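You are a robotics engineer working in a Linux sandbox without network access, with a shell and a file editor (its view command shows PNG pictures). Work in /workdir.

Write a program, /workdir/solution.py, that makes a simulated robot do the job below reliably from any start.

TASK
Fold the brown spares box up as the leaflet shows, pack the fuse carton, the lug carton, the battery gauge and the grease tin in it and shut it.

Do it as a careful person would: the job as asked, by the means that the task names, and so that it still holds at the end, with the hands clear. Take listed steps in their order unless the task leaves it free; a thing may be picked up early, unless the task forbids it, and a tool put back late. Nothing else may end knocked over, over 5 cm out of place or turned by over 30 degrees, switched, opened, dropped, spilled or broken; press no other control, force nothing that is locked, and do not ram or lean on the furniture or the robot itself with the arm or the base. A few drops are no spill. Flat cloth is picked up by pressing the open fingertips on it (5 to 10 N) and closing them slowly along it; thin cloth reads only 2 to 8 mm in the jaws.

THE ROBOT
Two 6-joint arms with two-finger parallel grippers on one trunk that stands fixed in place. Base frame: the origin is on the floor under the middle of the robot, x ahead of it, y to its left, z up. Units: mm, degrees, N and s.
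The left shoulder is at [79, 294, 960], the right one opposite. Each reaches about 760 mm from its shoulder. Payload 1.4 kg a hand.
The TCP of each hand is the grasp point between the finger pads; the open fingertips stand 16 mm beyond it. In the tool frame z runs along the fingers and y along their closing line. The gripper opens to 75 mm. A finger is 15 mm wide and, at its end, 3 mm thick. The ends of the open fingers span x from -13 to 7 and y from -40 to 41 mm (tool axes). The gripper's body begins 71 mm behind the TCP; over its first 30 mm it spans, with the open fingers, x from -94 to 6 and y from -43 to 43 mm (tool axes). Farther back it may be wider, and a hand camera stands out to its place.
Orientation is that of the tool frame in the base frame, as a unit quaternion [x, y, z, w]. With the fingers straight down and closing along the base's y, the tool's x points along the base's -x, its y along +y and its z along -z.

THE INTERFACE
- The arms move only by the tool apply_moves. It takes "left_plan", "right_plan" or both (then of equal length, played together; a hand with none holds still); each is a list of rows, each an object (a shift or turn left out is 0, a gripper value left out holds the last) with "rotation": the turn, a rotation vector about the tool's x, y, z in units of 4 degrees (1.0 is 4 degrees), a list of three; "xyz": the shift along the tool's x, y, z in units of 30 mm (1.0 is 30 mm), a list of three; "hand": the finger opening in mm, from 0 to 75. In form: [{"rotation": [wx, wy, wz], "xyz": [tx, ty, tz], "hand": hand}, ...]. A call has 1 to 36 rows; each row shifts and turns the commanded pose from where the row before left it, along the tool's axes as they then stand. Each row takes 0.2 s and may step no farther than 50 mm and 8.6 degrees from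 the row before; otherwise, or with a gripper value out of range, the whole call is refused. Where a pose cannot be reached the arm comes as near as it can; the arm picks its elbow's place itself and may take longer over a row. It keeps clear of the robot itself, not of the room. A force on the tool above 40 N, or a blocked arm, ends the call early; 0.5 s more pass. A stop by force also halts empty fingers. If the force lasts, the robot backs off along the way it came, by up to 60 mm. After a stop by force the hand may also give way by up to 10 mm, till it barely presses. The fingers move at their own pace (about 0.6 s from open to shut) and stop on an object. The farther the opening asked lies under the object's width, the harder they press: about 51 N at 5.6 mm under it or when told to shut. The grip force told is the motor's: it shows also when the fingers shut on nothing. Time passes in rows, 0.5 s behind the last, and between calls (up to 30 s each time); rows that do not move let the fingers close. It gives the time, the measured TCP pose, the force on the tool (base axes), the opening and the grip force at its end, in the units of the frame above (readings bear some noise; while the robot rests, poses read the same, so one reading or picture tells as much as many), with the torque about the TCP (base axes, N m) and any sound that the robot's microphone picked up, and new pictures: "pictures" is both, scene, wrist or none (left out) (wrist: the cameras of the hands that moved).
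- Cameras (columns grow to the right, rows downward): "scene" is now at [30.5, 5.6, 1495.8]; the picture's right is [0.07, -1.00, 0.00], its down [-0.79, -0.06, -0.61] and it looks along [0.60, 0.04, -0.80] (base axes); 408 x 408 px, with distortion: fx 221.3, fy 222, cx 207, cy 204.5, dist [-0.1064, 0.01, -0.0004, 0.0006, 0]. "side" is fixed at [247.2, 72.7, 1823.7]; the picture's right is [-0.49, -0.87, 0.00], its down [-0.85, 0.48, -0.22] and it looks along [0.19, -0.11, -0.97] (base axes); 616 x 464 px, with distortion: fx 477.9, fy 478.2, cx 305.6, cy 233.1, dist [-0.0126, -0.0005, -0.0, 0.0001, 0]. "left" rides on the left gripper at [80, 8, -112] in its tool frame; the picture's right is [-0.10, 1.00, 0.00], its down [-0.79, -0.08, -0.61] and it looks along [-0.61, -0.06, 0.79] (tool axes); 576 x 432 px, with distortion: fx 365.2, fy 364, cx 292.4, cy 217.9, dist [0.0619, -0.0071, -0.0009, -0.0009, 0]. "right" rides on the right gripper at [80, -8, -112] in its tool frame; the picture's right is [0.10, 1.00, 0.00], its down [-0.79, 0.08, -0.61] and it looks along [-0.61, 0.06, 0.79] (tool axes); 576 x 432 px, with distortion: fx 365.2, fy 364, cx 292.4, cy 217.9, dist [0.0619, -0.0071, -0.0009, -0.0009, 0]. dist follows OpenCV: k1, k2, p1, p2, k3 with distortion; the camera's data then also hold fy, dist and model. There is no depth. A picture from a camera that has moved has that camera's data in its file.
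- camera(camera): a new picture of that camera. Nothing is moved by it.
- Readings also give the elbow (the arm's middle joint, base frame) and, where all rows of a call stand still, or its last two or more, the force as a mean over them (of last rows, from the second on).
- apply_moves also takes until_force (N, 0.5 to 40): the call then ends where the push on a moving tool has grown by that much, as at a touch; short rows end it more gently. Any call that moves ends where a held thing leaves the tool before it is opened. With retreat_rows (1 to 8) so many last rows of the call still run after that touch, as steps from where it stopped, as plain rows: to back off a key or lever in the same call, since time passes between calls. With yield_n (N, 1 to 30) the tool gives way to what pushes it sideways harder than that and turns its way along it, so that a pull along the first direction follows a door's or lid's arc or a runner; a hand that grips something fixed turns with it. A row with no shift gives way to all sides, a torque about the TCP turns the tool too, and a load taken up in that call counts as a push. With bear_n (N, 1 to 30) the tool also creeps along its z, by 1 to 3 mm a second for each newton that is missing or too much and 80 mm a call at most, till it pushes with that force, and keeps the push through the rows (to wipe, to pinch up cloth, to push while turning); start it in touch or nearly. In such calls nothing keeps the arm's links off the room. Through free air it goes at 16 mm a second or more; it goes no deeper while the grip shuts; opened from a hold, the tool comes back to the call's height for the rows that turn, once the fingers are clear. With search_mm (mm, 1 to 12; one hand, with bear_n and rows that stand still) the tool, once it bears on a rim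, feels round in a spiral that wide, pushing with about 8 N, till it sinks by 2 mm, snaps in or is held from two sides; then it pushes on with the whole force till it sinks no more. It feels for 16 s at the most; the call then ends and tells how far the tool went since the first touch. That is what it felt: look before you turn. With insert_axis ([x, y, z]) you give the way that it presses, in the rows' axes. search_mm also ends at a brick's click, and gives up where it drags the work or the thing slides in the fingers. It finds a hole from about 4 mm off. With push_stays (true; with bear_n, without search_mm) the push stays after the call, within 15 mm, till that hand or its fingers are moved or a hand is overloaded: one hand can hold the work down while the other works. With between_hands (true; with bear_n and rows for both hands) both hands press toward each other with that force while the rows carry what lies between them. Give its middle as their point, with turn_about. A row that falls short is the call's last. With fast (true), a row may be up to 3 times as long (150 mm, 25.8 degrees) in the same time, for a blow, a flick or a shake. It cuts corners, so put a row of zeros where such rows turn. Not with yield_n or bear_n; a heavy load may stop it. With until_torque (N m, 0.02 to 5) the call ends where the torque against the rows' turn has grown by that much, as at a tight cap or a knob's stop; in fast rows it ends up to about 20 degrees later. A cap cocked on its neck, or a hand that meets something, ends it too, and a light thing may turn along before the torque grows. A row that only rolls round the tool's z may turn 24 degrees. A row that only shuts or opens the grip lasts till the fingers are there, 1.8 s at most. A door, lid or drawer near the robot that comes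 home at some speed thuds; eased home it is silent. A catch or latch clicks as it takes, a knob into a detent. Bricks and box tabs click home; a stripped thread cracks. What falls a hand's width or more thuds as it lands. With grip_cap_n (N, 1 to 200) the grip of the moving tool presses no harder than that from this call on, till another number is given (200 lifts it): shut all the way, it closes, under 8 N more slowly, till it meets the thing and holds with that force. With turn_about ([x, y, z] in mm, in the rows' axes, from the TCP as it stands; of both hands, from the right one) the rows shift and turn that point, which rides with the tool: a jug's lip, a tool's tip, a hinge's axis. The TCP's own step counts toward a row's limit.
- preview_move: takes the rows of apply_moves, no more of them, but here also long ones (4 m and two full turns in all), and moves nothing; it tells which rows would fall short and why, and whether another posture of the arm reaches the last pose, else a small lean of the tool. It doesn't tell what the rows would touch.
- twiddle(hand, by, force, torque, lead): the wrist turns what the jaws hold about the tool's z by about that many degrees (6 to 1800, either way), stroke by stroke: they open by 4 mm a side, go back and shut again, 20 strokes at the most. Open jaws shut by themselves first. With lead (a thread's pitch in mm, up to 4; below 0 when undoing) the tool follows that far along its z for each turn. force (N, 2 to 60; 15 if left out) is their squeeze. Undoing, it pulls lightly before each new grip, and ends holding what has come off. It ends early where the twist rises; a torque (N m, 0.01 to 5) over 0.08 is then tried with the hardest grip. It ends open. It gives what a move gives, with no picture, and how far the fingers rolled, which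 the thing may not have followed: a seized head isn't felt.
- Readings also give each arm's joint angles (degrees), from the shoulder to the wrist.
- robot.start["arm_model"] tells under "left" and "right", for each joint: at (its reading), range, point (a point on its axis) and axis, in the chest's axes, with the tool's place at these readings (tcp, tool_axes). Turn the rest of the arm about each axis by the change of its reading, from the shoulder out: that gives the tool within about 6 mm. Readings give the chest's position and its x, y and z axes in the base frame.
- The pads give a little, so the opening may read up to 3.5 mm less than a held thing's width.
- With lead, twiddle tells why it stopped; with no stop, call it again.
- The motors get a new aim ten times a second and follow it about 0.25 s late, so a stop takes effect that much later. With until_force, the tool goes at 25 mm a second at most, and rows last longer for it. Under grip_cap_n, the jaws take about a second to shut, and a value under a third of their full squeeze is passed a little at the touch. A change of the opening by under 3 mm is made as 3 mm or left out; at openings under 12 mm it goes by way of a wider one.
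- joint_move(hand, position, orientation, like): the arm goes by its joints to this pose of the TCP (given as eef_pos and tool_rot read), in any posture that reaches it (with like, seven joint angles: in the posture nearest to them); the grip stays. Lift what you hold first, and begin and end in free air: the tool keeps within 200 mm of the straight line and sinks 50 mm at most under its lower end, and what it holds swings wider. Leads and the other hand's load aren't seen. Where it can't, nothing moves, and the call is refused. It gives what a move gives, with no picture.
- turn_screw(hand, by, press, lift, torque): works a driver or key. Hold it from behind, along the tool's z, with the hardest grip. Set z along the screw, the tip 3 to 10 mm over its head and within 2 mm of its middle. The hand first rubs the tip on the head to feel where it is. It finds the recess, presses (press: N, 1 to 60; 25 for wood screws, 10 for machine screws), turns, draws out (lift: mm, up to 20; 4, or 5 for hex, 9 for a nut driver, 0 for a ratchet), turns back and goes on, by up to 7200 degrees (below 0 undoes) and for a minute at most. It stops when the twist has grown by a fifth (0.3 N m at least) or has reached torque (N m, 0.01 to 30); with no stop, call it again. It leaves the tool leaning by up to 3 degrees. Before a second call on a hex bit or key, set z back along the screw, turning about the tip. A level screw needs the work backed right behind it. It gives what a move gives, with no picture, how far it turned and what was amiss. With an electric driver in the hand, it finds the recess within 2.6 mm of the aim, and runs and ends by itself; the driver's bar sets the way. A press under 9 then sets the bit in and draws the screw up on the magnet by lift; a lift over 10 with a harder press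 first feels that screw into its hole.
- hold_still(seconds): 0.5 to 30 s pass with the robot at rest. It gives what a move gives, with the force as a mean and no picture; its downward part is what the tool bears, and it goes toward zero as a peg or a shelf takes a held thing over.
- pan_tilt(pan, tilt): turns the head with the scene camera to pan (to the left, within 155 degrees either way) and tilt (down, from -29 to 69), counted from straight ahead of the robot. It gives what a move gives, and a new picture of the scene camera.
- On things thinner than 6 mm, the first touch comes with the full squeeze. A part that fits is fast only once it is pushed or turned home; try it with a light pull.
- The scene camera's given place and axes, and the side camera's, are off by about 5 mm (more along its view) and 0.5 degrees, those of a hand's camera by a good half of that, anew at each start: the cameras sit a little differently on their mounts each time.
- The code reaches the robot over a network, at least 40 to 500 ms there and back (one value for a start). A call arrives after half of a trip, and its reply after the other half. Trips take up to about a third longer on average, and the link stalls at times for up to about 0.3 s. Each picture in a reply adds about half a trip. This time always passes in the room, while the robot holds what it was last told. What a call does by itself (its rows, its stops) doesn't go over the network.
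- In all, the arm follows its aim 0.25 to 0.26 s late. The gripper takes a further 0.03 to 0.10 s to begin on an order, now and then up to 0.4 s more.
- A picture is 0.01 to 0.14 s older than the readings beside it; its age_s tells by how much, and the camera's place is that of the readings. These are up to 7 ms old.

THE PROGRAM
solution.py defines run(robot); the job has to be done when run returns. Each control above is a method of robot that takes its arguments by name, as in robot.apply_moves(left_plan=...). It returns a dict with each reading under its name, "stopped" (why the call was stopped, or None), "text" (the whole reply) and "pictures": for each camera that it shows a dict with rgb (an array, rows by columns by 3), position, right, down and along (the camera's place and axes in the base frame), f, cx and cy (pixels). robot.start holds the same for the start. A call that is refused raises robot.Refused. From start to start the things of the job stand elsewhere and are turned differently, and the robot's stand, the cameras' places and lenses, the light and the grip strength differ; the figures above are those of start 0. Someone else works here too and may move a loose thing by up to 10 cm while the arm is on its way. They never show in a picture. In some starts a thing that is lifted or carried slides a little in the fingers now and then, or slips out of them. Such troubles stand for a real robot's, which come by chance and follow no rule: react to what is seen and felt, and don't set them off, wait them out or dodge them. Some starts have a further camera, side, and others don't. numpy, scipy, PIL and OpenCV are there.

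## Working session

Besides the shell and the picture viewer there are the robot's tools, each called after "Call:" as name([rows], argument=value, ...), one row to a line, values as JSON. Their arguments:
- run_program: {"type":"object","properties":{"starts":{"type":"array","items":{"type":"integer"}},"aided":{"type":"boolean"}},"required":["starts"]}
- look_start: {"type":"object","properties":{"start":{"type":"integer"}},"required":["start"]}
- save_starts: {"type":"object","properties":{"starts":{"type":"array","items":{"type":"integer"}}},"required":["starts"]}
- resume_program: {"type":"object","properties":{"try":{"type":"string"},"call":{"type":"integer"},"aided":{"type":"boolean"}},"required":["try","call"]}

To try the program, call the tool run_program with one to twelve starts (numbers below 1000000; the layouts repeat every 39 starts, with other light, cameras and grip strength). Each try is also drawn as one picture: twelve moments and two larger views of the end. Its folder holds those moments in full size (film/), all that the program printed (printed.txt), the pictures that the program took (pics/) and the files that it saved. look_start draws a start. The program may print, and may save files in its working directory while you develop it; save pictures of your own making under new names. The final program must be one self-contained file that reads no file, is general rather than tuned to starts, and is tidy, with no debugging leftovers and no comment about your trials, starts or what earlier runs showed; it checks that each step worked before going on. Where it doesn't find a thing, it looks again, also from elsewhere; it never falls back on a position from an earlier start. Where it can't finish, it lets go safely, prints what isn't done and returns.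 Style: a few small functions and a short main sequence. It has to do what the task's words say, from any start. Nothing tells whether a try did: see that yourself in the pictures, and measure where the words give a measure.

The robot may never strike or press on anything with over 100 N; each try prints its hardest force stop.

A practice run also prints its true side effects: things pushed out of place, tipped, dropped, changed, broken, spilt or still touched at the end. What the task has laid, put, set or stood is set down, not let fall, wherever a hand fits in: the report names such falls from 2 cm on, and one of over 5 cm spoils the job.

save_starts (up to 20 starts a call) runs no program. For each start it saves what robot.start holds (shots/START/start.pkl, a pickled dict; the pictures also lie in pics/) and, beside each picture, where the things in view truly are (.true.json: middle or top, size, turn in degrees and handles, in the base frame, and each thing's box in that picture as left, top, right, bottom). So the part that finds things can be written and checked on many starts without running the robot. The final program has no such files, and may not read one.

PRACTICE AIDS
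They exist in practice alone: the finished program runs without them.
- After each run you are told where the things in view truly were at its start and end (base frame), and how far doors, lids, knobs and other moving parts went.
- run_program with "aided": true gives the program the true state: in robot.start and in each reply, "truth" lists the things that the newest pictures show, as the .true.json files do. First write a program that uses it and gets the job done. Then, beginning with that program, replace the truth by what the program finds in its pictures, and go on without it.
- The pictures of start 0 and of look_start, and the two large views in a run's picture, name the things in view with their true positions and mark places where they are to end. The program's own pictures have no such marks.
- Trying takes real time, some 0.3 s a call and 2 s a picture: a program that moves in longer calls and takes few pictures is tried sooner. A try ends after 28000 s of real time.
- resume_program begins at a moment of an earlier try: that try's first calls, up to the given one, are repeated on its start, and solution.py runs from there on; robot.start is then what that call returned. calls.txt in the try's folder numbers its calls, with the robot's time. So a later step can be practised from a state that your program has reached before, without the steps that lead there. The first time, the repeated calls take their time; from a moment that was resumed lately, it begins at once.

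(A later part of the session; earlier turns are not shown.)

Call:
run_program(starts=[0,2,3,16,20,8,25,12], aided=true)

```text
start 0: the program ran to its end; ended at 2103 s after 928 calls; force stops 2, the hardest at 40 N; side effects: none; picture: runs/076_start0/film.png
truly, at the start (base frame, mm): brown spares box middle [416.0, 65.0, 741.0], turned -169.0 degrees; fuse carton middle [366.0, 419.0, 749.0], turned 59.0 degrees; brown spares box inside top [416.0, 64.0, 743.0], turned -169.0 degrees; lug carton middle [524.0, 359.0, 750.0], turned -31.0 degrees; battery gauge middle [457.0, -380.0, 750.0], turned 108.0 degrees; grease tin middle [522.0, -293.0, 749.0], turned 139.0 degrees; brown spares box inner wall middle [385.0, 217.0, 741.0], turned to 0.0 degrees (shut 90.0, open 0.0); brown spares box wall top middle [390.0, 191.0, 741.0], turned to -0.0 degrees (shut 90.0, open 0.0); brown spares box front wall middle [396.0, 164.0, 741.0], turned to -0.0 degrees (shut 90.0, open 0.0); brown spares box right front ear middle [277.0, 142.0, 741.0], turned to -0.0 degrees (shut 90.0, open 0.0); brown spares box right side middle [297.0, 42.0, 741.0], turned to 0.0 degrees (shut 90.0, open 0.0); brown spares box left front ear middle [514.0, 189.0, 741.0], turned to -0.0 degrees (shut 90.0, open 0.0); brown spares box left side middle [534.0, 89.0, 741.0], turned to 0.0 degrees (shut 90.0, open 0.0); brown spares box back wall middle [435.0, -33.0, 741.0], turned to -0.0 degrees (shut 90.0, open 0.0); brown spares box right back ear middle [317.0, -57.0, 741.0], turned to 0.0 degrees (shut 90.0, open 0.0); brown spares box left back ear middle [553.0, -9.0, 741.0], turned to 0.0 degrees (shut 90.0, open 0.0)
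truly, at the end (base frame, mm): brown spares box middle [376.0, 42.0, 741.0], turned -155.0 degrees; fuse carton middle [405.0, 73.0, 752.0], turned -66.0 degrees; brown spares box inside top [376.0, 40.0, 743.0], turned -155.0 degrees; lug carton middle [329.0, 42.0, 753.0], turned -65.0 degrees; battery gauge middle [429.0, 16.0, 753.0], turned -156.0 degrees; grease tin middle [351.0, -16.0, 752.0], turned -114.0 degrees; brown spares box right lid wing middle [324.0, -65.0, 849.0], turned to 91.0 degrees (shut 90.0, open 0.0); brown spares box wall top middle [345.0, 108.0, 790.0], turned to 89.1 degrees (shut 90.0, open 0.0); brown spares box front wall middle [343.0, 111.0, 766.0], turned to 89.4 degrees (shut 90.0, open 0.0); brown spares box lid flap middle [403.0, -16.0, 930.0], turned to 47.9 degrees (shut 90.0, open 0.0); brown spares box inner wall middle [346.0, 105.0, 766.0], turned to 90.1 degrees (shut 90.0, open 0.0); brown spares box lid middle [415.0, -43.0, 850.0], turned to 48.8 degrees (shut 90.0, open 0.0); brown spares box left side middle [463.0, 83.0, 766.0], turned to 89.1 degrees (shut 90.0, open 0.0); brown spares box right back ear middle [343.0, -53.0, 765.0], turned to 92.0 degrees (shut 90.0, open 0.0); brown spares box left lid wing middle [490.0, 12.0, 849.0], turned to 91.4 degrees (shut 90.0, open 0.0); brown spares box back wall middle [414.0, -41.0, 760.0], turned to 51.5 degrees (shut 90.0, open 0.0)
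truly, parts that move: brown spares box inner wall turns from 90 (shut) to 0 (open) degrees: 0 at the start, -0.9 to 109.4 on the way, 90.1 at the end; brown spares box wall top turns from 90 (shut) to 0 (open) degrees: -0 at the start, -0 to 97.9 on the way, 89.1 at the end; brown spares box front wall turns from 90 (shut) to 0 (open) degrees: -0 at the start, -0.3 to 90.6 on the way, 89.4 at the end; brown spares box right front ear turns from 90 (shut) to 0 (open) degrees: -0 at the start, -53.6 to 153.3 on the way, 89.6 at the end; brown spares box right side turns from 90 (shut) to 0 (open) degrees: 0 at the start, 0 to 155.3 on the way, 89.9 at the end; brown spares box left front ear turns from 90 (shut) to 0 (open) degrees: -0 at the start, -52.9 to 154.5 on the way, 89.6 at the end; brown spares box left side turns from 90 (shut) to 0 (open) degrees: 0 at the start, 0 to 155 on the way, 89.1 at the end; brown spares box back wall turns from 90 (shut) to 0 (open) degrees: -0 at the start, -2.6 to 90.6 on the way, 51.5 at the end

start 2: the program ran to its end; ended at 1951 s after 695 calls; force stops 0; side effects: none; picture: runs/076_start2/film.png
truly, at the start (base frame, mm): brown spares box middle [439.0, 100.0, 741.0], turned -156.0 degrees; fuse carton middle [561.0, 364.0, 749.0], turned -77.0 degrees; brown spares box inside top [439.0, 98.0, 743.0], turned -156.0 degrees; lug carton middle [405.0, 357.0, 750.0], turned -117.0 degrees; battery gauge middle [330.0, -270.0, 750.0], turned 120.0 degrees; grease tin middle [483.0, -333.0, 749.0], turned 4.0 degrees; brown spares box inner wall middle [376.0, 242.0, 741.0], turned to 0.0 degrees (shut 90.0, open 0.0); brown spares box wall top middle [387.0, 217.0, 741.0], turned to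 -0.0 degrees (shut 90.0, open 0.0); brown spares box front wall middle [398.0, 192.0, 741.0], turned to -0.0 degrees (shut 90.0, open 0.0); brown spares box right front ear middle [287.0, 145.0, 741.0], turned to -0.0 degrees (shut 90.0, open 0.0); brown spares box right back ear middle [369.0, -40.0, 741.0], turned to 0.0 degrees (shut 90.0, open 0.0); brown spares box right side middle [328.0, 51.0, 741.0], turned to 0.0 degrees (shut 90.0, open 0.0); brown spares box right lid wing middle [419.0, -127.0, 741.0], turned to 0.0 degrees (shut 90.0, open 0.0); brown spares box left front ear middle [508.0, 242.0, 741.0], turned to -0.0 degrees (shut 90.0, open 0.0); brown spares box left side middle [549.0, 149.0, 741.0], turned to 0.0 degrees (shut 90.0, open 0.0); brown spares box back wall middle [480.0, 8.0, 741.0], turned to -0.0 degrees (shut 90.0, open 0.0)
truly, at the end (base frame, mm): brown spares box middle [365.0, 33.0, 741.0], turned -180.0 degrees; brown spares box inside top [365.0, 31.0, 743.0], turned -180.0 degrees; brown spares box wall top middle [364.0, 107.0, 790.0], turned to 87.4 degrees (shut 90.0, open 0.0); brown spares box front wall middle [364.0, 110.0, 766.0], turned to 89.4 degrees (shut 90.0, open 0.0); brown spares box right front ear middle [297.0, 106.0, 766.0], turned to 89.6 degrees (shut 90.0, open 0.0); brown spares box inner wall middle [364.0, 103.0, 766.0], turned to 91.8 degrees (shut 90.0, open 0.0); brown spares box back wall middle [365.0, -44.0, 766.0], turned to 87.5 degrees (shut 90.0, open 0.0); brown spares box right back ear middle [295.0, -40.0, 766.0], turned to 90.0 degrees (shut 90.0, open 0.0); brown spares box lid middle [365.0, 26.0, 786.0], turned to 95.0 degrees (shut 90.0, open 0.0)
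truly, parts that move: brown spares box inner wall turns from 90 (shut) to 0 (open) degrees: 0 at the start, 0 to 110.7 on the way, 91.8 at the end; brown spares box wall top turns from 90 (shut) to 0 (open) degrees: -0 at the start, -0.1 to 98 on the way, 87.4 at the end; brown spares box front wall turns from 90 (shut) to 0 (open) degrees: -0 at the start, -0.4 to 90.7 on the way, 89.4 at the end; brown spares box right front ear turns from 90 (shut) to 0 (open) degrees: -0 at the start, -45.7 to 154 on the way, 89.6 at the end; brown spares box right back ear turns from 90 (shut) to 0 (open) degrees: 0 at the start, -46.1 to 154.1 on the way, 90 at the end; brown spares box right side turns from 90 (shut) to 0 (open) degrees: 0 at the start, 0 to 152.9 on the way, 89.7 at the end; brown spares box right lid wing turns from 90 (shut) to 0 (open) degrees: 0 at the start, 0 to 156.9 on the way, 90.1 at the end; brown spares box left front ear turns from 90 (shut) to 0 (open) degrees: -0 at the start, -51.9 to 153.9 on the way, 89.6 at the end

start 3: the program ran to its end; ended at 1613 s after 608 calls; force stops 0; side effects: none; picture: runs/076_start3/film.png
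truly, at the start (base frame, mm): brown spares box middle [395.0, 60.0, 741.0], turned 11.0 degrees; fuse carton middle [478.0, 471.0, 749.0], turned -136.0 degrees; brown spares box inside top [394.0, 62.0, 743.0], turned 11.0 degrees; lug carton middle [299.0, 533.0, 750.0], turned -26.0 degrees; battery gauge middle [371.0, -257.0, 750.0], turned 48.0 degrees; grease tin middle [263.0, -168.0, 749.0], turned -119.0 degrees; brown spares box left front ear middle [297.0, -64.0, 741.0], turned to -0.0 degrees (shut 90.0, open 0.0); brown spares box left side middle [276.0, 37.0, 741.0], turned to 0.0 degrees (shut 90.0, open 0.0); brown spares box lid middle [356.0, 253.0, 741.0], turned to 0.0 degrees (shut 90.0, open 0.0); brown spares box left lid wing middle [247.0, 234.0, 741.0], turned to 0.0 degrees (shut 90.0, open 0.0); brown spares box lid flap middle [338.0, 342.0, 741.0], turned to 0.0 degrees (shut 90.0, open 0.0); brown spares box back wall middle [375.0, 159.0, 741.0], turned to -0.0 degrees (shut 90.0, open 0.0); brown spares box left back ear middle [257.0, 135.0, 741.0], turned to 0.0 degrees (shut 90.0, open 0.0); brown spares box front wall middle [415.0, -38.0, 741.0], turned to -0.0 degrees (shut 90.0, open 0.0); brown spares box wall top middle [420.0, -65.0, 741.0], turned to -0.0 degrees (shut 90.0, open 0.0); brown spares box right lid wing middle [464.0, 278.0, 741.0], turned to 0.0 degrees (shut 90.0, open 0.0)
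truly, at the end (base frame, mm): brown spares box middle [366.0, 165.0, 741.0], turned -167.0 degrees; fuse carton middle [478.0, 471.0, 749.0], turned -136.0 degrees; brown spares box inside top [366.0, 164.0, 743.0], turned -167.0 degrees; lug carton middle [299.0, 533.0, 750.0], turned -26.0 degrees; battery gauge middle [371.0, -257.0, 750.0], turned 48.0 degrees; grease tin middle [417.0, -453.0, 749.0], turned 151.0 degrees; brown spares box wall top middle [350.0, 237.0, 790.0], turned to 86.3 degrees (shut 90.0, open 0.0); brown spares box front wall middle [349.0, 240.0, 766.0], turned to 89.4 degrees (shut 90.0, open 0.0); brown spares box inner wall middle [351.0, 233.0, 766.0], turned to 92.8 degrees (shut 90.0, open 0.0); brown spares box left side middle [460.0, 186.0, 766.0], turned to 89.8 degrees (shut 90.0, open 0.0); brown spares box right side middle [271.0, 144.0, 766.0], turned to 89.0 degrees (shut 90.0, open 0.0); brown spares box lid flap middle [411.0, -35.0, 880.0], turned to 47.3 degrees (shut 90.0, open 0.0); brown spares box left back ear middle [450.0, 108.0, 766.0], turned to 87.7 degrees (shut 90.0, open 0.0); brown spares box right back ear middle [313.0, 79.0, 766.0], turned to 90.5 degrees (shut 90.0, open 0.0); leaflet middle [655.0, 229.0, 873.0], turned -89.0 degrees; brown spares box back wall middle [388.0, 67.0, 744.0], turned to 5.2 degrees (shut 90.0, open 0.0)
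truly, parts that move: brown spares box left front ear turns from 90 (shut) to 0 (open) degrees: -0 at the start, -47.8 to 152.9 on the way, 89.6 at the end; brown spares box left side turns from 90 (shut) to 0 (open) degrees: 0 at the start, 0 to 153.6 on the way, 89.8 at the end; brown spares box lid turns from 90 (shut) to 0 (open) degrees: 0 at the start, -0.4 to 93.4 on the way, 48.7 at the end; brown spares box left lid wing turns from 90 (shut) to 0 (open) degrees: 0 at the start, 0 to 158.1 on the way, 91.9 at the end; brown spares box lid flap turns from 90 (shut) to 0 (open) degrees: 0 at the start, 0 to 87.1 on the way, 47.3 at the end; brown spares box back wall turns from 90 (shut) to 0 (open) degrees: -0 at the start, -2.8 to 22.5 on the way, 5.2 at the end; brown spares box left back ear turns from 90 (shut) to 0 (open) degrees: 0 at the start, -48.2 to 147.1 on the way, 87.7 at the end; brown spares box front wall turns from 90 (shut) to 0 (open) degrees: -0 at the start, -0.2 to 90.6 on the way, 89.4 at the end

start 16: the program ran to its end; ended at 1832 s after 772 calls; force stops 0; side effects: none; picture: runs/076_start16/film.png
truly, at the start (base frame, mm): brown spares box middle [501.0, 18.0, 741.0], turned -5.0 degrees; fuse carton middle [321.0, 224.0, 749.0], turned -119.0 degrees; brown spares box inside top [501.0, 20.0, 743.0], turned -5.0 degrees; lug carton middle [390.0, 381.0, 750.0], turned 123.0 degrees; battery gauge middle [484.0, -320.0, 750.0], turned -131.0 degrees; grease tin middle [372.0, -406.0, 749.0], turned -21.0 degrees; brown spares box left back ear middle [389.0, 128.0, 741.0], turned to 0.0 degrees (shut 90.0, open 0.0); brown spares box left front ear middle [372.0, -74.0, 741.0], turned to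 -0.0 degrees (shut 90.0, open 0.0); brown spares box left side middle [381.0, 28.0, 741.0], turned to 0.0 degrees (shut 90.0, open 0.0); brown spares box left lid wing middle [407.0, 226.0, 741.0], turned to 0.0 degrees (shut 90.0, open 0.0); brown spares box inner wall middle [488.0, -136.0, 741.0], turned to 0.0 degrees (shut 90.0, open 0.0); brown spares box wall top middle [490.0, -109.0, 741.0], turned to -0.0 degrees (shut 90.0, open 0.0); brown spares box front wall middle [493.0, -82.0, 741.0], turned to -0.0 degrees (shut 90.0, open 0.0); brown spares box back wall middle [509.0, 119.0, 741.0], turned to -0.0 degrees (shut 90.0, open 0.0); brown spares box lid middle [517.0, 214.0, 741.0], turned to 0.0 degrees (shut 90.0, open 0.0); brown spares box lid flap middle [524.0, 305.0, 741.0], turned to 0.0 degrees (shut 90.0, open 0.0)
truly, at the end (base frame, mm): brown spares box middle [405.0, -27.0, 741.0], turned -1.0 degrees; brown spares box inside top [405.0, -25.0, 743.0], turned -1.0 degrees; brown spares box wall top middle [403.0, -101.0, 790.0], turned to 85.5 degrees (shut 90.0, open 0.0); brown spares box front wall middle [403.0, -104.0, 766.0], turned to 89.4 degrees (shut 90.0, open 0.0); brown spares box inner wall middle [404.0, -97.0, 766.0], turned to 93.6 degrees (shut 90.0, open 0.0); brown spares box lid flap middle [404.0, -92.0, 763.0], turned to 84.7 degrees (shut 90.0, open 0.0); brown spares box left back ear middle [337.0, 47.0, 766.0], turned to 90.8 degrees (shut 90.0, open 0.0); brown spares box back wall middle [407.0, 50.0, 766.0], turned to 87.6 degrees (shut 90.0, open 0.0)
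truly, parts that move: brown spares box left back ear turns from 90 (shut) to 0 (open) degrees: 0 at the start, -51.4 to 153.5 on the way, 90.8 at the end; brown spares box left front ear turns from 90 (shut) to 0 (open) degrees: -0 at the start, -51.1 to 153.7 on the way, 89.6 at the end; brown spares box left side turns from 90 (shut) to 0 (open) degrees: 0 at the start, 0 to 154.8 on the way, 89.5 at the end; brown spares box left lid wing turns from 90 (shut) to 0 (open) degrees: 0 at the start, 0 to 156.1 on the way, 89.5 at the end; brown spares box inner wall turns from 90 (shut) to 0 (open) degrees: 0 at the start, -0.8 to 110.9 on the way, 93.6 at the end; brown spares box wall top turns from 90 (shut) to 0 (open) degrees: -0 at the start, -0.1 to 98.3 on the way, 85.5 at the end; brown spares box front wall turns from 90 (shut) to 0 (open) degrees: -0 at the start, -0.2 to 90.7 on the way, 89.4 at the end; brown spares box back wall turns from 90 (shut) to 0 (open) degrees: -0 at the start, -1.4 to 90.5 on the way, 87.6 at the end

start 20: the program ran to its end; ended at 1736 s after 594 calls; force stops 0; side effects: none; picture: runs/076_start20/film.png
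truly, at the start (base frame, mm): brown spares box middle [528.0, 100.0, 741.0], turned 157.0 degrees; fuse carton middle [377.0, 299.0, 749.0], turned -170.0 degrees; brown spares box inside top [527.0, 99.0, 743.0], turned 157.0 degrees; lug carton middle [718.0, 323.0, 750.0], turned 84.0 degrees; battery gauge middle [680.0, -226.0, 750.0], turned 56.0 degrees; grease tin middle [560.0, -322.0, 749.0], turned 140.0 degrees; brown spares box right side middle [416.0, 147.0, 741.0], turned to 0.0 degrees (shut 90.0, open 0.0); brown spares box right back ear middle [378.0, 54.0, 741.0], turned to 0.0 degrees (shut 90.0, open 0.0); brown spares box right front ear middle [456.0, 241.0, 741.0], turned to -0.0 degrees (shut 90.0, open 0.0); brown spares box right lid wing middle [349.0, -41.0, 741.0], turned to 0.0 degrees (shut 90.0, open 0.0); brown spares box back wall middle [489.0, 8.0, 741.0], turned to -0.0 degrees (shut 90.0, open 0.0); brown spares box lid middle [452.0, -81.0, 741.0], turned to 0.0 degrees (shut 90.0, open 0.0); brown spares box front wall middle [566.0, 194.0, 741.0], turned to -0.0 degrees (shut 90.0, open 0.0); brown spares box wall top middle [577.0, 219.0, 741.0], turned to -0.0 degrees (shut 90.0, open 0.0); brown spares box inner wall middle [587.0, 244.0, 741.0], turned to 0.0 degrees (shut 90.0, open 0.0); brown spares box lid flap middle [417.0, -165.0, 741.0], turned to 0.0 degrees (shut 90.0, open 0.0)
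truly, at the end (base frame, mm): brown spares box middle [499.0, -3.0, 742.0], turned 168.0 degrees; fuse carton middle [377.0, 299.0, 749.0], turned -170.0 degrees; brown spares box inside top [499.0, -5.0, 743.0], turned 168.0 degrees; lug carton middle [718.0, 323.0, 750.0], turned 84.0 degrees; battery gauge middle [393.0, -460.0, 750.0], turned 0.0 degrees; grease tin middle [558.0, -416.0, 749.0], turned 140.0 degrees; brown spares box lid flap middle [437.0, -283.0, 742.0], turned to 0.1 degrees (shut 90.0, open 0.0); brown spares box right lid wing middle [349.0, -174.0, 742.0], turned to 0.2 degrees (shut 90.0, open 0.0); brown spares box lid middle [457.0, -195.0, 741.0], turned to 0.0 degrees (shut 90.0, open 0.0); brown spares box right front ear middle [410.0, 94.0, 778.0], turned to 84.7 degrees (shut 90.0, open 0.0); brown spares box left lid wing middle [564.0, -221.0, 742.0], turned to 0.2 degrees (shut 90.0, open 0.0); brown spares box inner wall middle [516.0, 75.0, 819.0], turned to 0.8 degrees (shut 90.0, open 0.0); brown spares box right back ear middle [377.0, -53.0, 776.0], turned to 85.7 degrees (shut 90.0, open 0.0); brown spares box wall top middle [517.0, 78.0, 793.0], turned to 13.8 degrees (shut 90.0, open 0.0); brown spares box back wall middle [478.0, -101.0, 742.0], turned to -0.0 degrees (shut 90.0, open 0.0); brown spares box front wall middle [516.0, 75.0, 765.0], turned to 81.9 degrees (shut 90.0, open 0.0)
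truly, parts that move: brown spares box right side turns from 90 (shut) to 0 (open) degrees: 0 at the start, -0.4 to 154.8 on the way, 22.3 at the end; brown spares box right back ear turns from 90 (shut) to 0 (open) degrees: 0 at the start, -52.8 to 154.7 on the way, 85.7 at the end; brown spares box right front ear turns from 90 (shut) to 0 (open) degrees: -0 at the start, -52.5 to 156.7 on the way, 84.7 at the end; brown spares box right lid wing turns from 90 (shut) to 0 (open) degrees: 0 at the start, 0 to 0.3 on the way, 0.2 at the end; brown spares box back wall turns from 90 (shut) to 0 (open) degrees: -0 at the start, -2.6 to 4.1 on the way, -0 at the end; brown spares box lid turns from 90 (shut) to 0 (open) degrees: 0 at the start, -0.2 to 2 on the way, 0 at the end; brown spares box front wall turns from 90 (shut) to 0 (open) degrees: -0 at the start, -0.2 to 142.9 on the way, 81.9 at the end; brown spares box wall top turns from 90 (shut) to 0 (open) degrees: -0 at the start, -0 to 37 on the way, 13.8 at the end

start 8: the program ran to its end; ended at 2039 s after 744 calls; force stops 0; side effects: spares gauge was dropped, not set down; battery gauge was let fall 5 cm into its place; grease tin was let fall 3 cm into its place; picture: runs/076_start8/film.png
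truly, at the start (base frame, mm): brown spares box middle [422.0, 78.0, 741.0], turned -37.0 degrees; fuse carton middle [303.0, 544.0, 749.0], turned 173.0 degrees; brown spares box inside top [423.0, 79.0, 743.0], turned -37.0 degrees; lug carton middle [391.0, 525.0, 750.0], turned 90.0 degrees; battery gauge middle [343.0, -198.0, 750.0], turned -2.0 degrees; grease tin middle [547.0, -223.0, 749.0], turned -158.0 degrees; brown spares box left back ear middle [385.0, 230.0, 741.0], turned to 0.0 degrees (shut 90.0, open 0.0); brown spares box left side middle [325.0, 150.0, 741.0], turned to 0.0 degrees (shut 90.0, open 0.0); brown spares box left lid wing middle [452.0, 304.0, 741.0], turned to 0.0 degrees (shut 90.0, open 0.0); brown spares box left front ear middle [264.0, 67.0, 741.0], turned to -0.0 degrees (shut 90.0, open 0.0); brown spares box back wall middle [482.0, 159.0, 741.0], turned to -0.0 degrees (shut 90.0, open 0.0); brown spares box lid middle [539.0, 235.0, 741.0], turned to 0.0 degrees (shut 90.0, open 0.0); brown spares box front wall middle [362.0, -3.0, 741.0], turned to -0.0 degrees (shut 90.0, open 0.0); brown spares box wall top middle [345.0, -25.0, 741.0], turned to -0.0 degrees (shut 90.0, open 0.0); brown spares box lid flap middle [593.0, 309.0, 741.0], turned to 0.0 degrees (shut 90.0, open 0.0); brown spares box inner wall middle [329.0, -47.0, 741.0], turned to 0.0 degrees (shut 90.0, open 0.0)
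truly, at the end (base frame, mm): brown spares box middle [315.0, 64.0, 741.0], turned -1.0 degrees; brown spares box inside top [315.0, 66.0, 743.0], turned -1.0 degrees; brown spares box back wall middle [317.0, 142.0, 766.0], turned to 87.5 degrees (shut 90.0, open 0.0); brown spares box lid middle [316.0, 71.0, 786.0], turned to 95.0 degrees (shut 90.0, open 0.0); brown spares box left lid wing middle [225.0, 71.0, 768.0], turned to 93.3 degrees (shut 90.0, open 0.0); brown spares box right side middle [412.0, 62.0, 766.0], turned to 89.9 degrees (shut 90.0, open 0.0); brown spares box left side middle [219.0, 66.0, 766.0], turned to 90.2 degrees (shut 90.0, open 0.0)
truly, parts that move: brown spares box left back ear turns from 90 (shut) to 0 (open) degrees: 0 at the start, -56.6 to 153.8 on the way, 89.4 at the end; brown spares box left side turns from 90 (shut) to 0 (open) degrees: 0 at the start, 0 to 155.9 on the way, 90.2 at the end; brown spares box left lid wing turns from 90 (shut) to 0 (open) degrees: 0 at the start, 0 to 160.1 on the way, 93.3 at the end; brown spares box left front ear turns from 90 (shut) to 0 (open) degrees: -0 at the start, -56.2 to 155.1 on the way, 89.6 at the end; brown spares box back wall turns from 90 (shut) to 0 (open) degrees: -0 at the start, -1.1 to 90.5 on the way, 87.5 at the end; brown spares box lid turns from 90 (shut) to 0 (open) degrees: 0 at the start, -1.2 to 95 on the way, 95 at the end; brown spares box front wall turns from 90 (shut) to 0 (open) degrees: -0 at the start, -0.3 to 90.6 on the way, 89.5 at the end; brown spares box wall top turns from 90 (shut) to 0 (open) degrees: -0 at the start, -0 to 98.3 on the way, 84.8 at the end

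start 25: the program ran to its end; ended at 1878 s after 752 calls; force stops 0; side effects: none; picture: runs/076_start25/film.png
truly, at the start (base frame, mm): brown spares box middle [554.0, 115.0, 741.0], turned 160.0 degrees; fuse carton middle [435.0, 382.0, 749.0], turned 105.0 degrees; brown spares box inside top [554.0, 114.0, 743.0], turned 160.0 degrees; lug carton middle [561.0, 446.0, 750.0], turned -48.0 degrees; battery gauge middle [424.0, -261.0, 750.0], turned 106.0 degrees; grease tin middle [545.0, -389.0, 749.0], turned 54.0 degrees; brown spares box right lid wing middle [382.0, -33.0, 741.0], turned to 0.0 degrees (shut 90.0, open 0.0); brown spares box lid flap middle [455.0, -154.0, 741.0], turned to 0.0 degrees (shut 90.0, open 0.0); brown spares box lid middle [486.0, -69.0, 741.0], turned to 0.0 degrees (shut 90.0, open 0.0); brown spares box right back ear middle [407.0, 63.0, 741.0], turned to 0.0 degrees (shut 90.0, open 0.0); brown spares box right side middle [441.0, 157.0, 741.0], turned to 0.0 degrees (shut 90.0, open 0.0); brown spares box back wall middle [519.0, 21.0, 741.0], turned to -0.0 degrees (shut 90.0, open 0.0); brown spares box right front ear middle [477.0, 253.0, 741.0], turned to -0.0 degrees (shut 90.0, open 0.0); brown spares box left lid wing middle [589.0, -110.0, 741.0], turned to 0.0 degrees (shut 90.0, open 0.0); brown spares box left back ear middle [633.0, -20.0, 741.0], turned to 0.0 degrees (shut 90.0, open 0.0); brown spares box front wall middle [589.0, 210.0, 741.0], turned to -0.0 degrees (shut 90.0, open 0.0)
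truly, at the end (base frame, mm): brown spares box middle [453.0, 25.0, 741.0], turned 161.0 degrees; lug carton middle [416.0, 61.0, 753.0], turned -109.0 degrees; brown spares box wall top middle [477.0, 94.0, 790.0], turned to 85.0 degrees (shut 90.0, open 0.0); brown spares box lid flap middle [475.0, 86.0, 781.0], turned to 90.0 degrees (shut 90.0, open 0.0); brown spares box front wall middle [479.0, 97.0, 766.0], turned to 89.4 degrees (shut 90.0, open 0.0); brown spares box right lid wing middle [366.0, 51.0, 777.0], turned to 91.6 degrees (shut 90.0, open 0.0); brown spares box right side middle [362.0, 56.0, 766.0], turned to 90.0 degrees (shut 90.0, open 0.0); brown spares box back wall middle [428.0, -49.0, 766.0], turned to 87.0 degrees (shut 90.0, open 0.0)
truly, parts that move: brown spares box right lid wing turns from 90 (shut) to 0 (open) degrees: 0 at the start, 0 to 156.2 on the way, 91.6 at the end; brown spares box lid flap turns from 90 (shut) to 0 (open) degrees: 0 at the start, 0 to 103.6 on the way, 90 at the end; brown spares box lid turns from 90 (shut) to 0 (open) degrees: 0 at the start, -0.2 to 88.4 on the way, 88.4 at the end; brown spares box right back ear turns from 90 (shut) to 0 (open) degrees: 0 at the start, -51.5 to 153.7 on the way, 90 at the end; brown spares box right side turns from 90 (shut) to 0 (open) degrees: 0 at the start, 0 to 154.8 on the way, 90 at the end; brown spares box back wall turns from 90 (shut) to 0 (open) degrees: -0 at the start, -2.3 to 90.5 on the way, 87 at the end; brown spares box right front ear turns from 90 (shut) to 0 (open) degrees: -0 at the start, -51.2 to 153.4 on the way, 89.6 at the end; brown spares box left lid wing turns from 90 (shut) to 0 (open) degrees: 0 at the start, 0 to 156.1 on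 the way, 90.8 at the end

start 12: the program ran to its end; ended at 1850 s after 772 calls; force stops 0; side effects: none; picture: runs/076_start12/film.png
truly, at the start (base frame, mm): brown spares box middle [452.0, -10.0, 741.0], turned 160.0 degrees; fuse carton middle [320.0, 346.0, 749.0], turned -150.0 degrees; brown spares box inside top [451.0, -12.0, 743.0], turned 160.0 degrees; lug carton middle [531.0, 390.0, 750.0], turned 166.0 degrees; battery gauge middle [582.0, -325.0, 750.0], turned -118.0 degrees; grease tin middle [401.0, -422.0, 749.0], turned 86.0 degrees; brown spares box right front ear middle [373.0, 126.0, 741.0], turned to -0.0 degrees (shut 90.0, open 0.0); brown spares box right side middle [338.0, 30.0, 741.0], turned to 0.0 degrees (shut 90.0, open 0.0); brown spares box front wall middle [486.0, 85.0, 741.0], turned to -0.0 degrees (shut 90.0, open 0.0); brown spares box wall top middle [495.0, 110.0, 741.0], turned to -0.0 degrees (shut 90.0, open 0.0); brown spares box inner wall middle [504.0, 136.0, 741.0], turned to 0.0 degrees (shut 90.0, open 0.0); brown spares box right back ear middle [305.0, -64.0, 741.0], turned to 0.0 degrees (shut 90.0, open 0.0); brown spares box lid flap middle [355.0, -281.0, 741.0], turned to 0.0 degrees (shut 90.0, open 0.0); brown spares box back wall middle [418.0, -105.0, 741.0], turned to -0.0 degrees (shut 90.0, open 0.0); brown spares box right lid wing middle [281.0, -161.0, 741.0], turned to 0.0 degrees (shut 90.0, open 0.0); brown spares box left front ear middle [600.0, 46.0, 741.0], turned to -0.0 degrees (shut 90.0, open 0.0)
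truly, at the end (base frame, mm): brown spares box middle [443.0, -34.0, 741.0], turned 170.0 degrees; brown spares box inside top [443.0, -35.0, 743.0], turned 170.0 degrees; brown spares box back wall middle [430.0, -110.0, 766.0], turned to 87.5 degrees (shut 90.0, open 0.0); brown spares box right front ear middle [389.0, 50.0, 765.0], turned to 89.6 degrees (shut 90.0, open 0.0); brown spares box wall top middle [455.0, 39.0, 790.0], turned to 80.4 degrees (shut 90.0, open 0.0); brown spares box front wall middle [456.0, 42.0, 766.0], turned to 89.5 degrees (shut 90.0, open 0.0); brown spares box lid middle [442.0, -41.0, 786.0], turned to 95.0 degrees (shut 90.0, open 0.0)
truly, parts that move: brown spares box right front ear turns from 90 (shut) to 0 (open) degrees: -0 at the start, -51 to 153.8 on the way, 89.6 at the end; brown spares box right side turns from 90 (shut) to 0 (open) degrees: 0 at the start, 0 to 154.5 on the way, 90.2 at the end; brown spares box front wall turns from 90 (shut) to 0 (open) degrees: -0 at the start, -0.4 to 90.6 on the way, 89.5 at the end; brown spares box wall top turns from 90 (shut) to 0 (open) degrees: -0 at the start, -0.1 to 98.1 on the way, 80.4 at the end; brown spares box inner wall turns from 90 (shut) to 0 (open) degrees: 0 at the start, 0 to 105.1 on the way, 98.9 at the end; brown spares box right back ear turns from 90 (shut) to 0 (open) degrees: 0 at the start, -51.4 to 154 on the way, 90 at the end; brown spares box lid flap turns from 90 (shut) to 0 (open) degrees: 0 at the start, 0 to 101.9 on the way, 84.3 at the end; brown spares box back wall turns from 90 (shut) to 0 (open) degrees: -0 at the start, -1.3 to 90.5 on the way, 87.5 at the end
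```

```bash
cd /workdir; for s in 0 2 3 16 20 8 25 12; do echo "== $s"; dev/q 076 $s 260 | grep 'rolling'; done
```

```text
== 0
417 t1024 rolling the front wall over r [ 0 -1 0] [-25 45 3.] L2,-1 L0,0 <1,2|43,42,10> <-2,-5|88,44,10> <-5,-5|90,94,13> <5,-7|90,98,38> *click [iw=98 wt=81 fw=90 rfe=90 lfe=90 ls=90]
== 2
348 t1015 rolling the front wall over l [0 1 0] [25 45 3.] L0,-1 L1,1 <2,1|47,39,9> <5,-4|89,48,12> <3,-7|90,93,13> <4,-2|90,98,34> *click [iw=91 wt=88 fw=89 rfe=90 lfe=90 rs=90] {iw=99 wt=81}
== 3
325 t850 rolling the front wall over r [ 0 -1 -15] [-25 45 3.] L1,-1 L0,-3 <9,4|52,37,7> <8,0|90,44,10> <5,-2|90,92,12> <9,-5|90,98,39> *click [iw=39 wt=98 fw=90 rfe=91 lfe=91] {iw=99 wt=81}
== 16
412 t1026 rolling the front wall over l [0 1 0] [25 45 3.] L0,-1 L-1,0 <4,1|48,39,8> <4,-2|90,44,10> <3,-5|90,92,12> <4,1|91,98,31> *click [iw=93 wt=86 fw=89 rfe=90 lfe=90 ls=91] {iw=99}
== 20
473 t1372 rolling the front wall over l [ 0 1 15] [25 45 3.] L0,-2 L-1,0 <2,4|48,34,8> <-17,-23|52,20,2> <-17,-20|57,22,3> <-21,-15|55,28,5> [iw=2 wt=14 fw=55 rfe=92 lfe=88 ls=86] {iw=9 wt=37 fw=47 rfe=99 rs=72 ls=76}
511 t1468 rolling the front wall over l [25 1 0] [25 45 3.] L0,-1 L-1,6 <-25,-5|104,21,2> <-26,-1|107,25,2> <-16,23|112,25,1> [fw=112 rfe=58 lfe=153 rs=59 ls=66] {iw=23 wt=1 fw=96 lfe=56 rs=15 ls=14}
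== 8
343 t997 rolling the front wall over r [ 0 -1 -15] [-25 45 3.] L1,0 L0,1 <6,5|52,37,9> <4,1|90,42,10> <2,-2|90,90,13> <5,-3|91,98,35> *click [iw=35 wt=83 fw=91 rfe=92 lfe=90 rs=91 ls=90] {iw=99}
== 25
436 t1153 rolling the front wall over r [ 0 -1 0] [-25 45 3.] L1,-1 L0,-1 <5,2|47,43,8> <8,-1|86,50,10> <5,-5|84,94,13> <5,-7|88,97,41> *click [404,-34,10 iw=94 wt=85 fw=89 rfe=90 lfe=90] {iw=99}
== 12
429 t1058 rolling the front wall over r [ 0 -1 0] [-25 45 3.] L2,1 L0,1 <4,0|47,44,9> <5,-2|89,47,10> <1,-7|90,93,13> <3,-3|90,98,34> *click [iw=99 wt=80 fw=90 rfe=90 lfe=90 rs=91]
```

```bash
cd /workdir && dev/q 076 20 230
```

```text
 cal l 0.60 cal r 0.62 frame [-6.6 2.6 0.1] edge 326.0 [528,100,157]
64 t184 TOW l [505 60 743.] [-129 -211 0.] L-1,1 [431,-69,160]
74 t221 ASIDE grease tin [ 544 -416 0.] look_at [-7 -2 0.] 0.69 []
90 t259 TOW r [ 409 -109 743.] [-23 -52 0.] L0,0 [418,-109,159]
100 t280 TOW r [ 395 -149 743.] [-18 -24 0.] L1,-1 [404,-130,160]
112 t313 P left side r [24 -1] L-1,1 w46>13 d0>-3 [ls=8]
126 t344 P left side r [24 -1] L0,2 w45>42 d0>-0 [ls=30] {ls=25}
140 t375 P left side r [24 -1] L0,1 w27>3 d4>2 [ls=72]
154 t406 F left side r [-118 0 -15 1] L-1,2 [399,-130,160 lbe=-24 ls=89] {lfe=-22}
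169 t447 SLIDE r -1 [392 -33 194.] L0,0 [394,3,-167 lfe=-18]
182 t500 SLIDE l -1 [392 -83 295.] L-2,0 [395,-89,-65 lbe=-14 ls=84] {ls=93}
194 t535 P right side r [ 0 -1] L0,-1 w48>43 d0>1 [397,-93,-65 rs=18 ls=88]
208 t564 P right side r [24 -1] L-1,0 w44>36 d-0>0 [rs=38]
222 t592 F right side r [118 0 -15 1] L1,-2 [405,-104,-66 rfe=-25 rbe=-25 rs=90]
237 t631 F left back ear l [-123 116 105 -1] [ 60 -45 3.] L-1,1 L-1,1 [] {lbe=87 ls=93}
259 t710 SLIDE l -1 [437 4 181.] L1,0 [442,0,-178 lbe=86 ls=90]
271 t764 F left front ear l [-123 -105 -65 -1] [ 60 170 3.] L1,-1 L-2,0 [] {lfe=87}
293 t839 SLIDE r -1 [416 -73 166.] L-2,-1 [419,-62,158 lfe=84 lbe=92] {lbe=87}
307 t898 SLIDE r -1 [458 22 158.] L1,-1 [463,21,159]
319 t947 F right front ear l [ 122 -112 90 -1] [-60 170 3.] L-1,0 L-2,0 [rfe=86 ls=88]
341 t1027 F right back ear l [122 112 -90 1] [-60 240 3.] L0,1 L-1,2 [466,21,158 rs=88] {rbe=87}
363 t1106 P top l [-24 1] L0,0 w58>0 d3>-5 [468,28,158 iw=-2 wt=3 rbe=86]
377 t1138 P top l [-24 1] L-1,0 w59>0 d5>-3 [472,37,157]
391 t1170 P top l [-24 1] L0,0 w58>23 d4>-0 [474,42,157 wt=5]
405 t1202 P top l [-24 1] L-1,0 w58>41 d4>0 []
419 t1232 P top l [-24 1] L0,0 w58>27 d4>-1 [477,49,157]
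433 t1262 P top l [-24 1] L-1,0 w59>42 d5>1 [480,55,157 wt=8]
447 t1292 P top l [-24 1] L-1,-1 w58>48 d5>-0 [iw=0 wt=17]
461 t1322 SLIDE r -1 [407 -23 172.] L0,1 [416,-26,172 lfe=81] {ls=92}
473 t1372 rolling the front wall over l [ 0 1 15] [25 45 3.] L0,-2 L-1,0 <2,4|48,34,8> <-17,-23|52,20,2> <-17,-20|57,22,3> <-21,-15|55,28,5> [iw=2 wt=14 fw=55 rfe=92 lfe=88 ls=86] {iw=9 wt=37 fw=47 rfe=99 rs=72 ls=76}
511 t1468 rolling the front wall over l [25 1 0] [25 45 3.] L0,-1 L-1,6 <-25,-5|104,21,2> <-26,-1|107,25,2> <-16,23|112,25,1> [fw=112 rfe=58 lfe=153 rs=59 ls=66] {iw=23 wt=1 fw=96 lfe=56 rs=15 ls=14}
547 t1573 ASIDE battery gauge [ 384 -448 0.] look_at [-8 0 -2.] 0.61 [fw=98 lfe=58 ls=14] {iw=23 wt=1 rs=15}
563 t1634 TOW l [404 -69 743.] [90 29 0.] L-2,-1 [494,-2,169 fw=96 rs=14] {iw=23 wt=1}
 raise Trouble('the arms cannot reach for ' + str(pending[0]))
<run_path>.Trouble: the arms cannot reach for F left front ear
```

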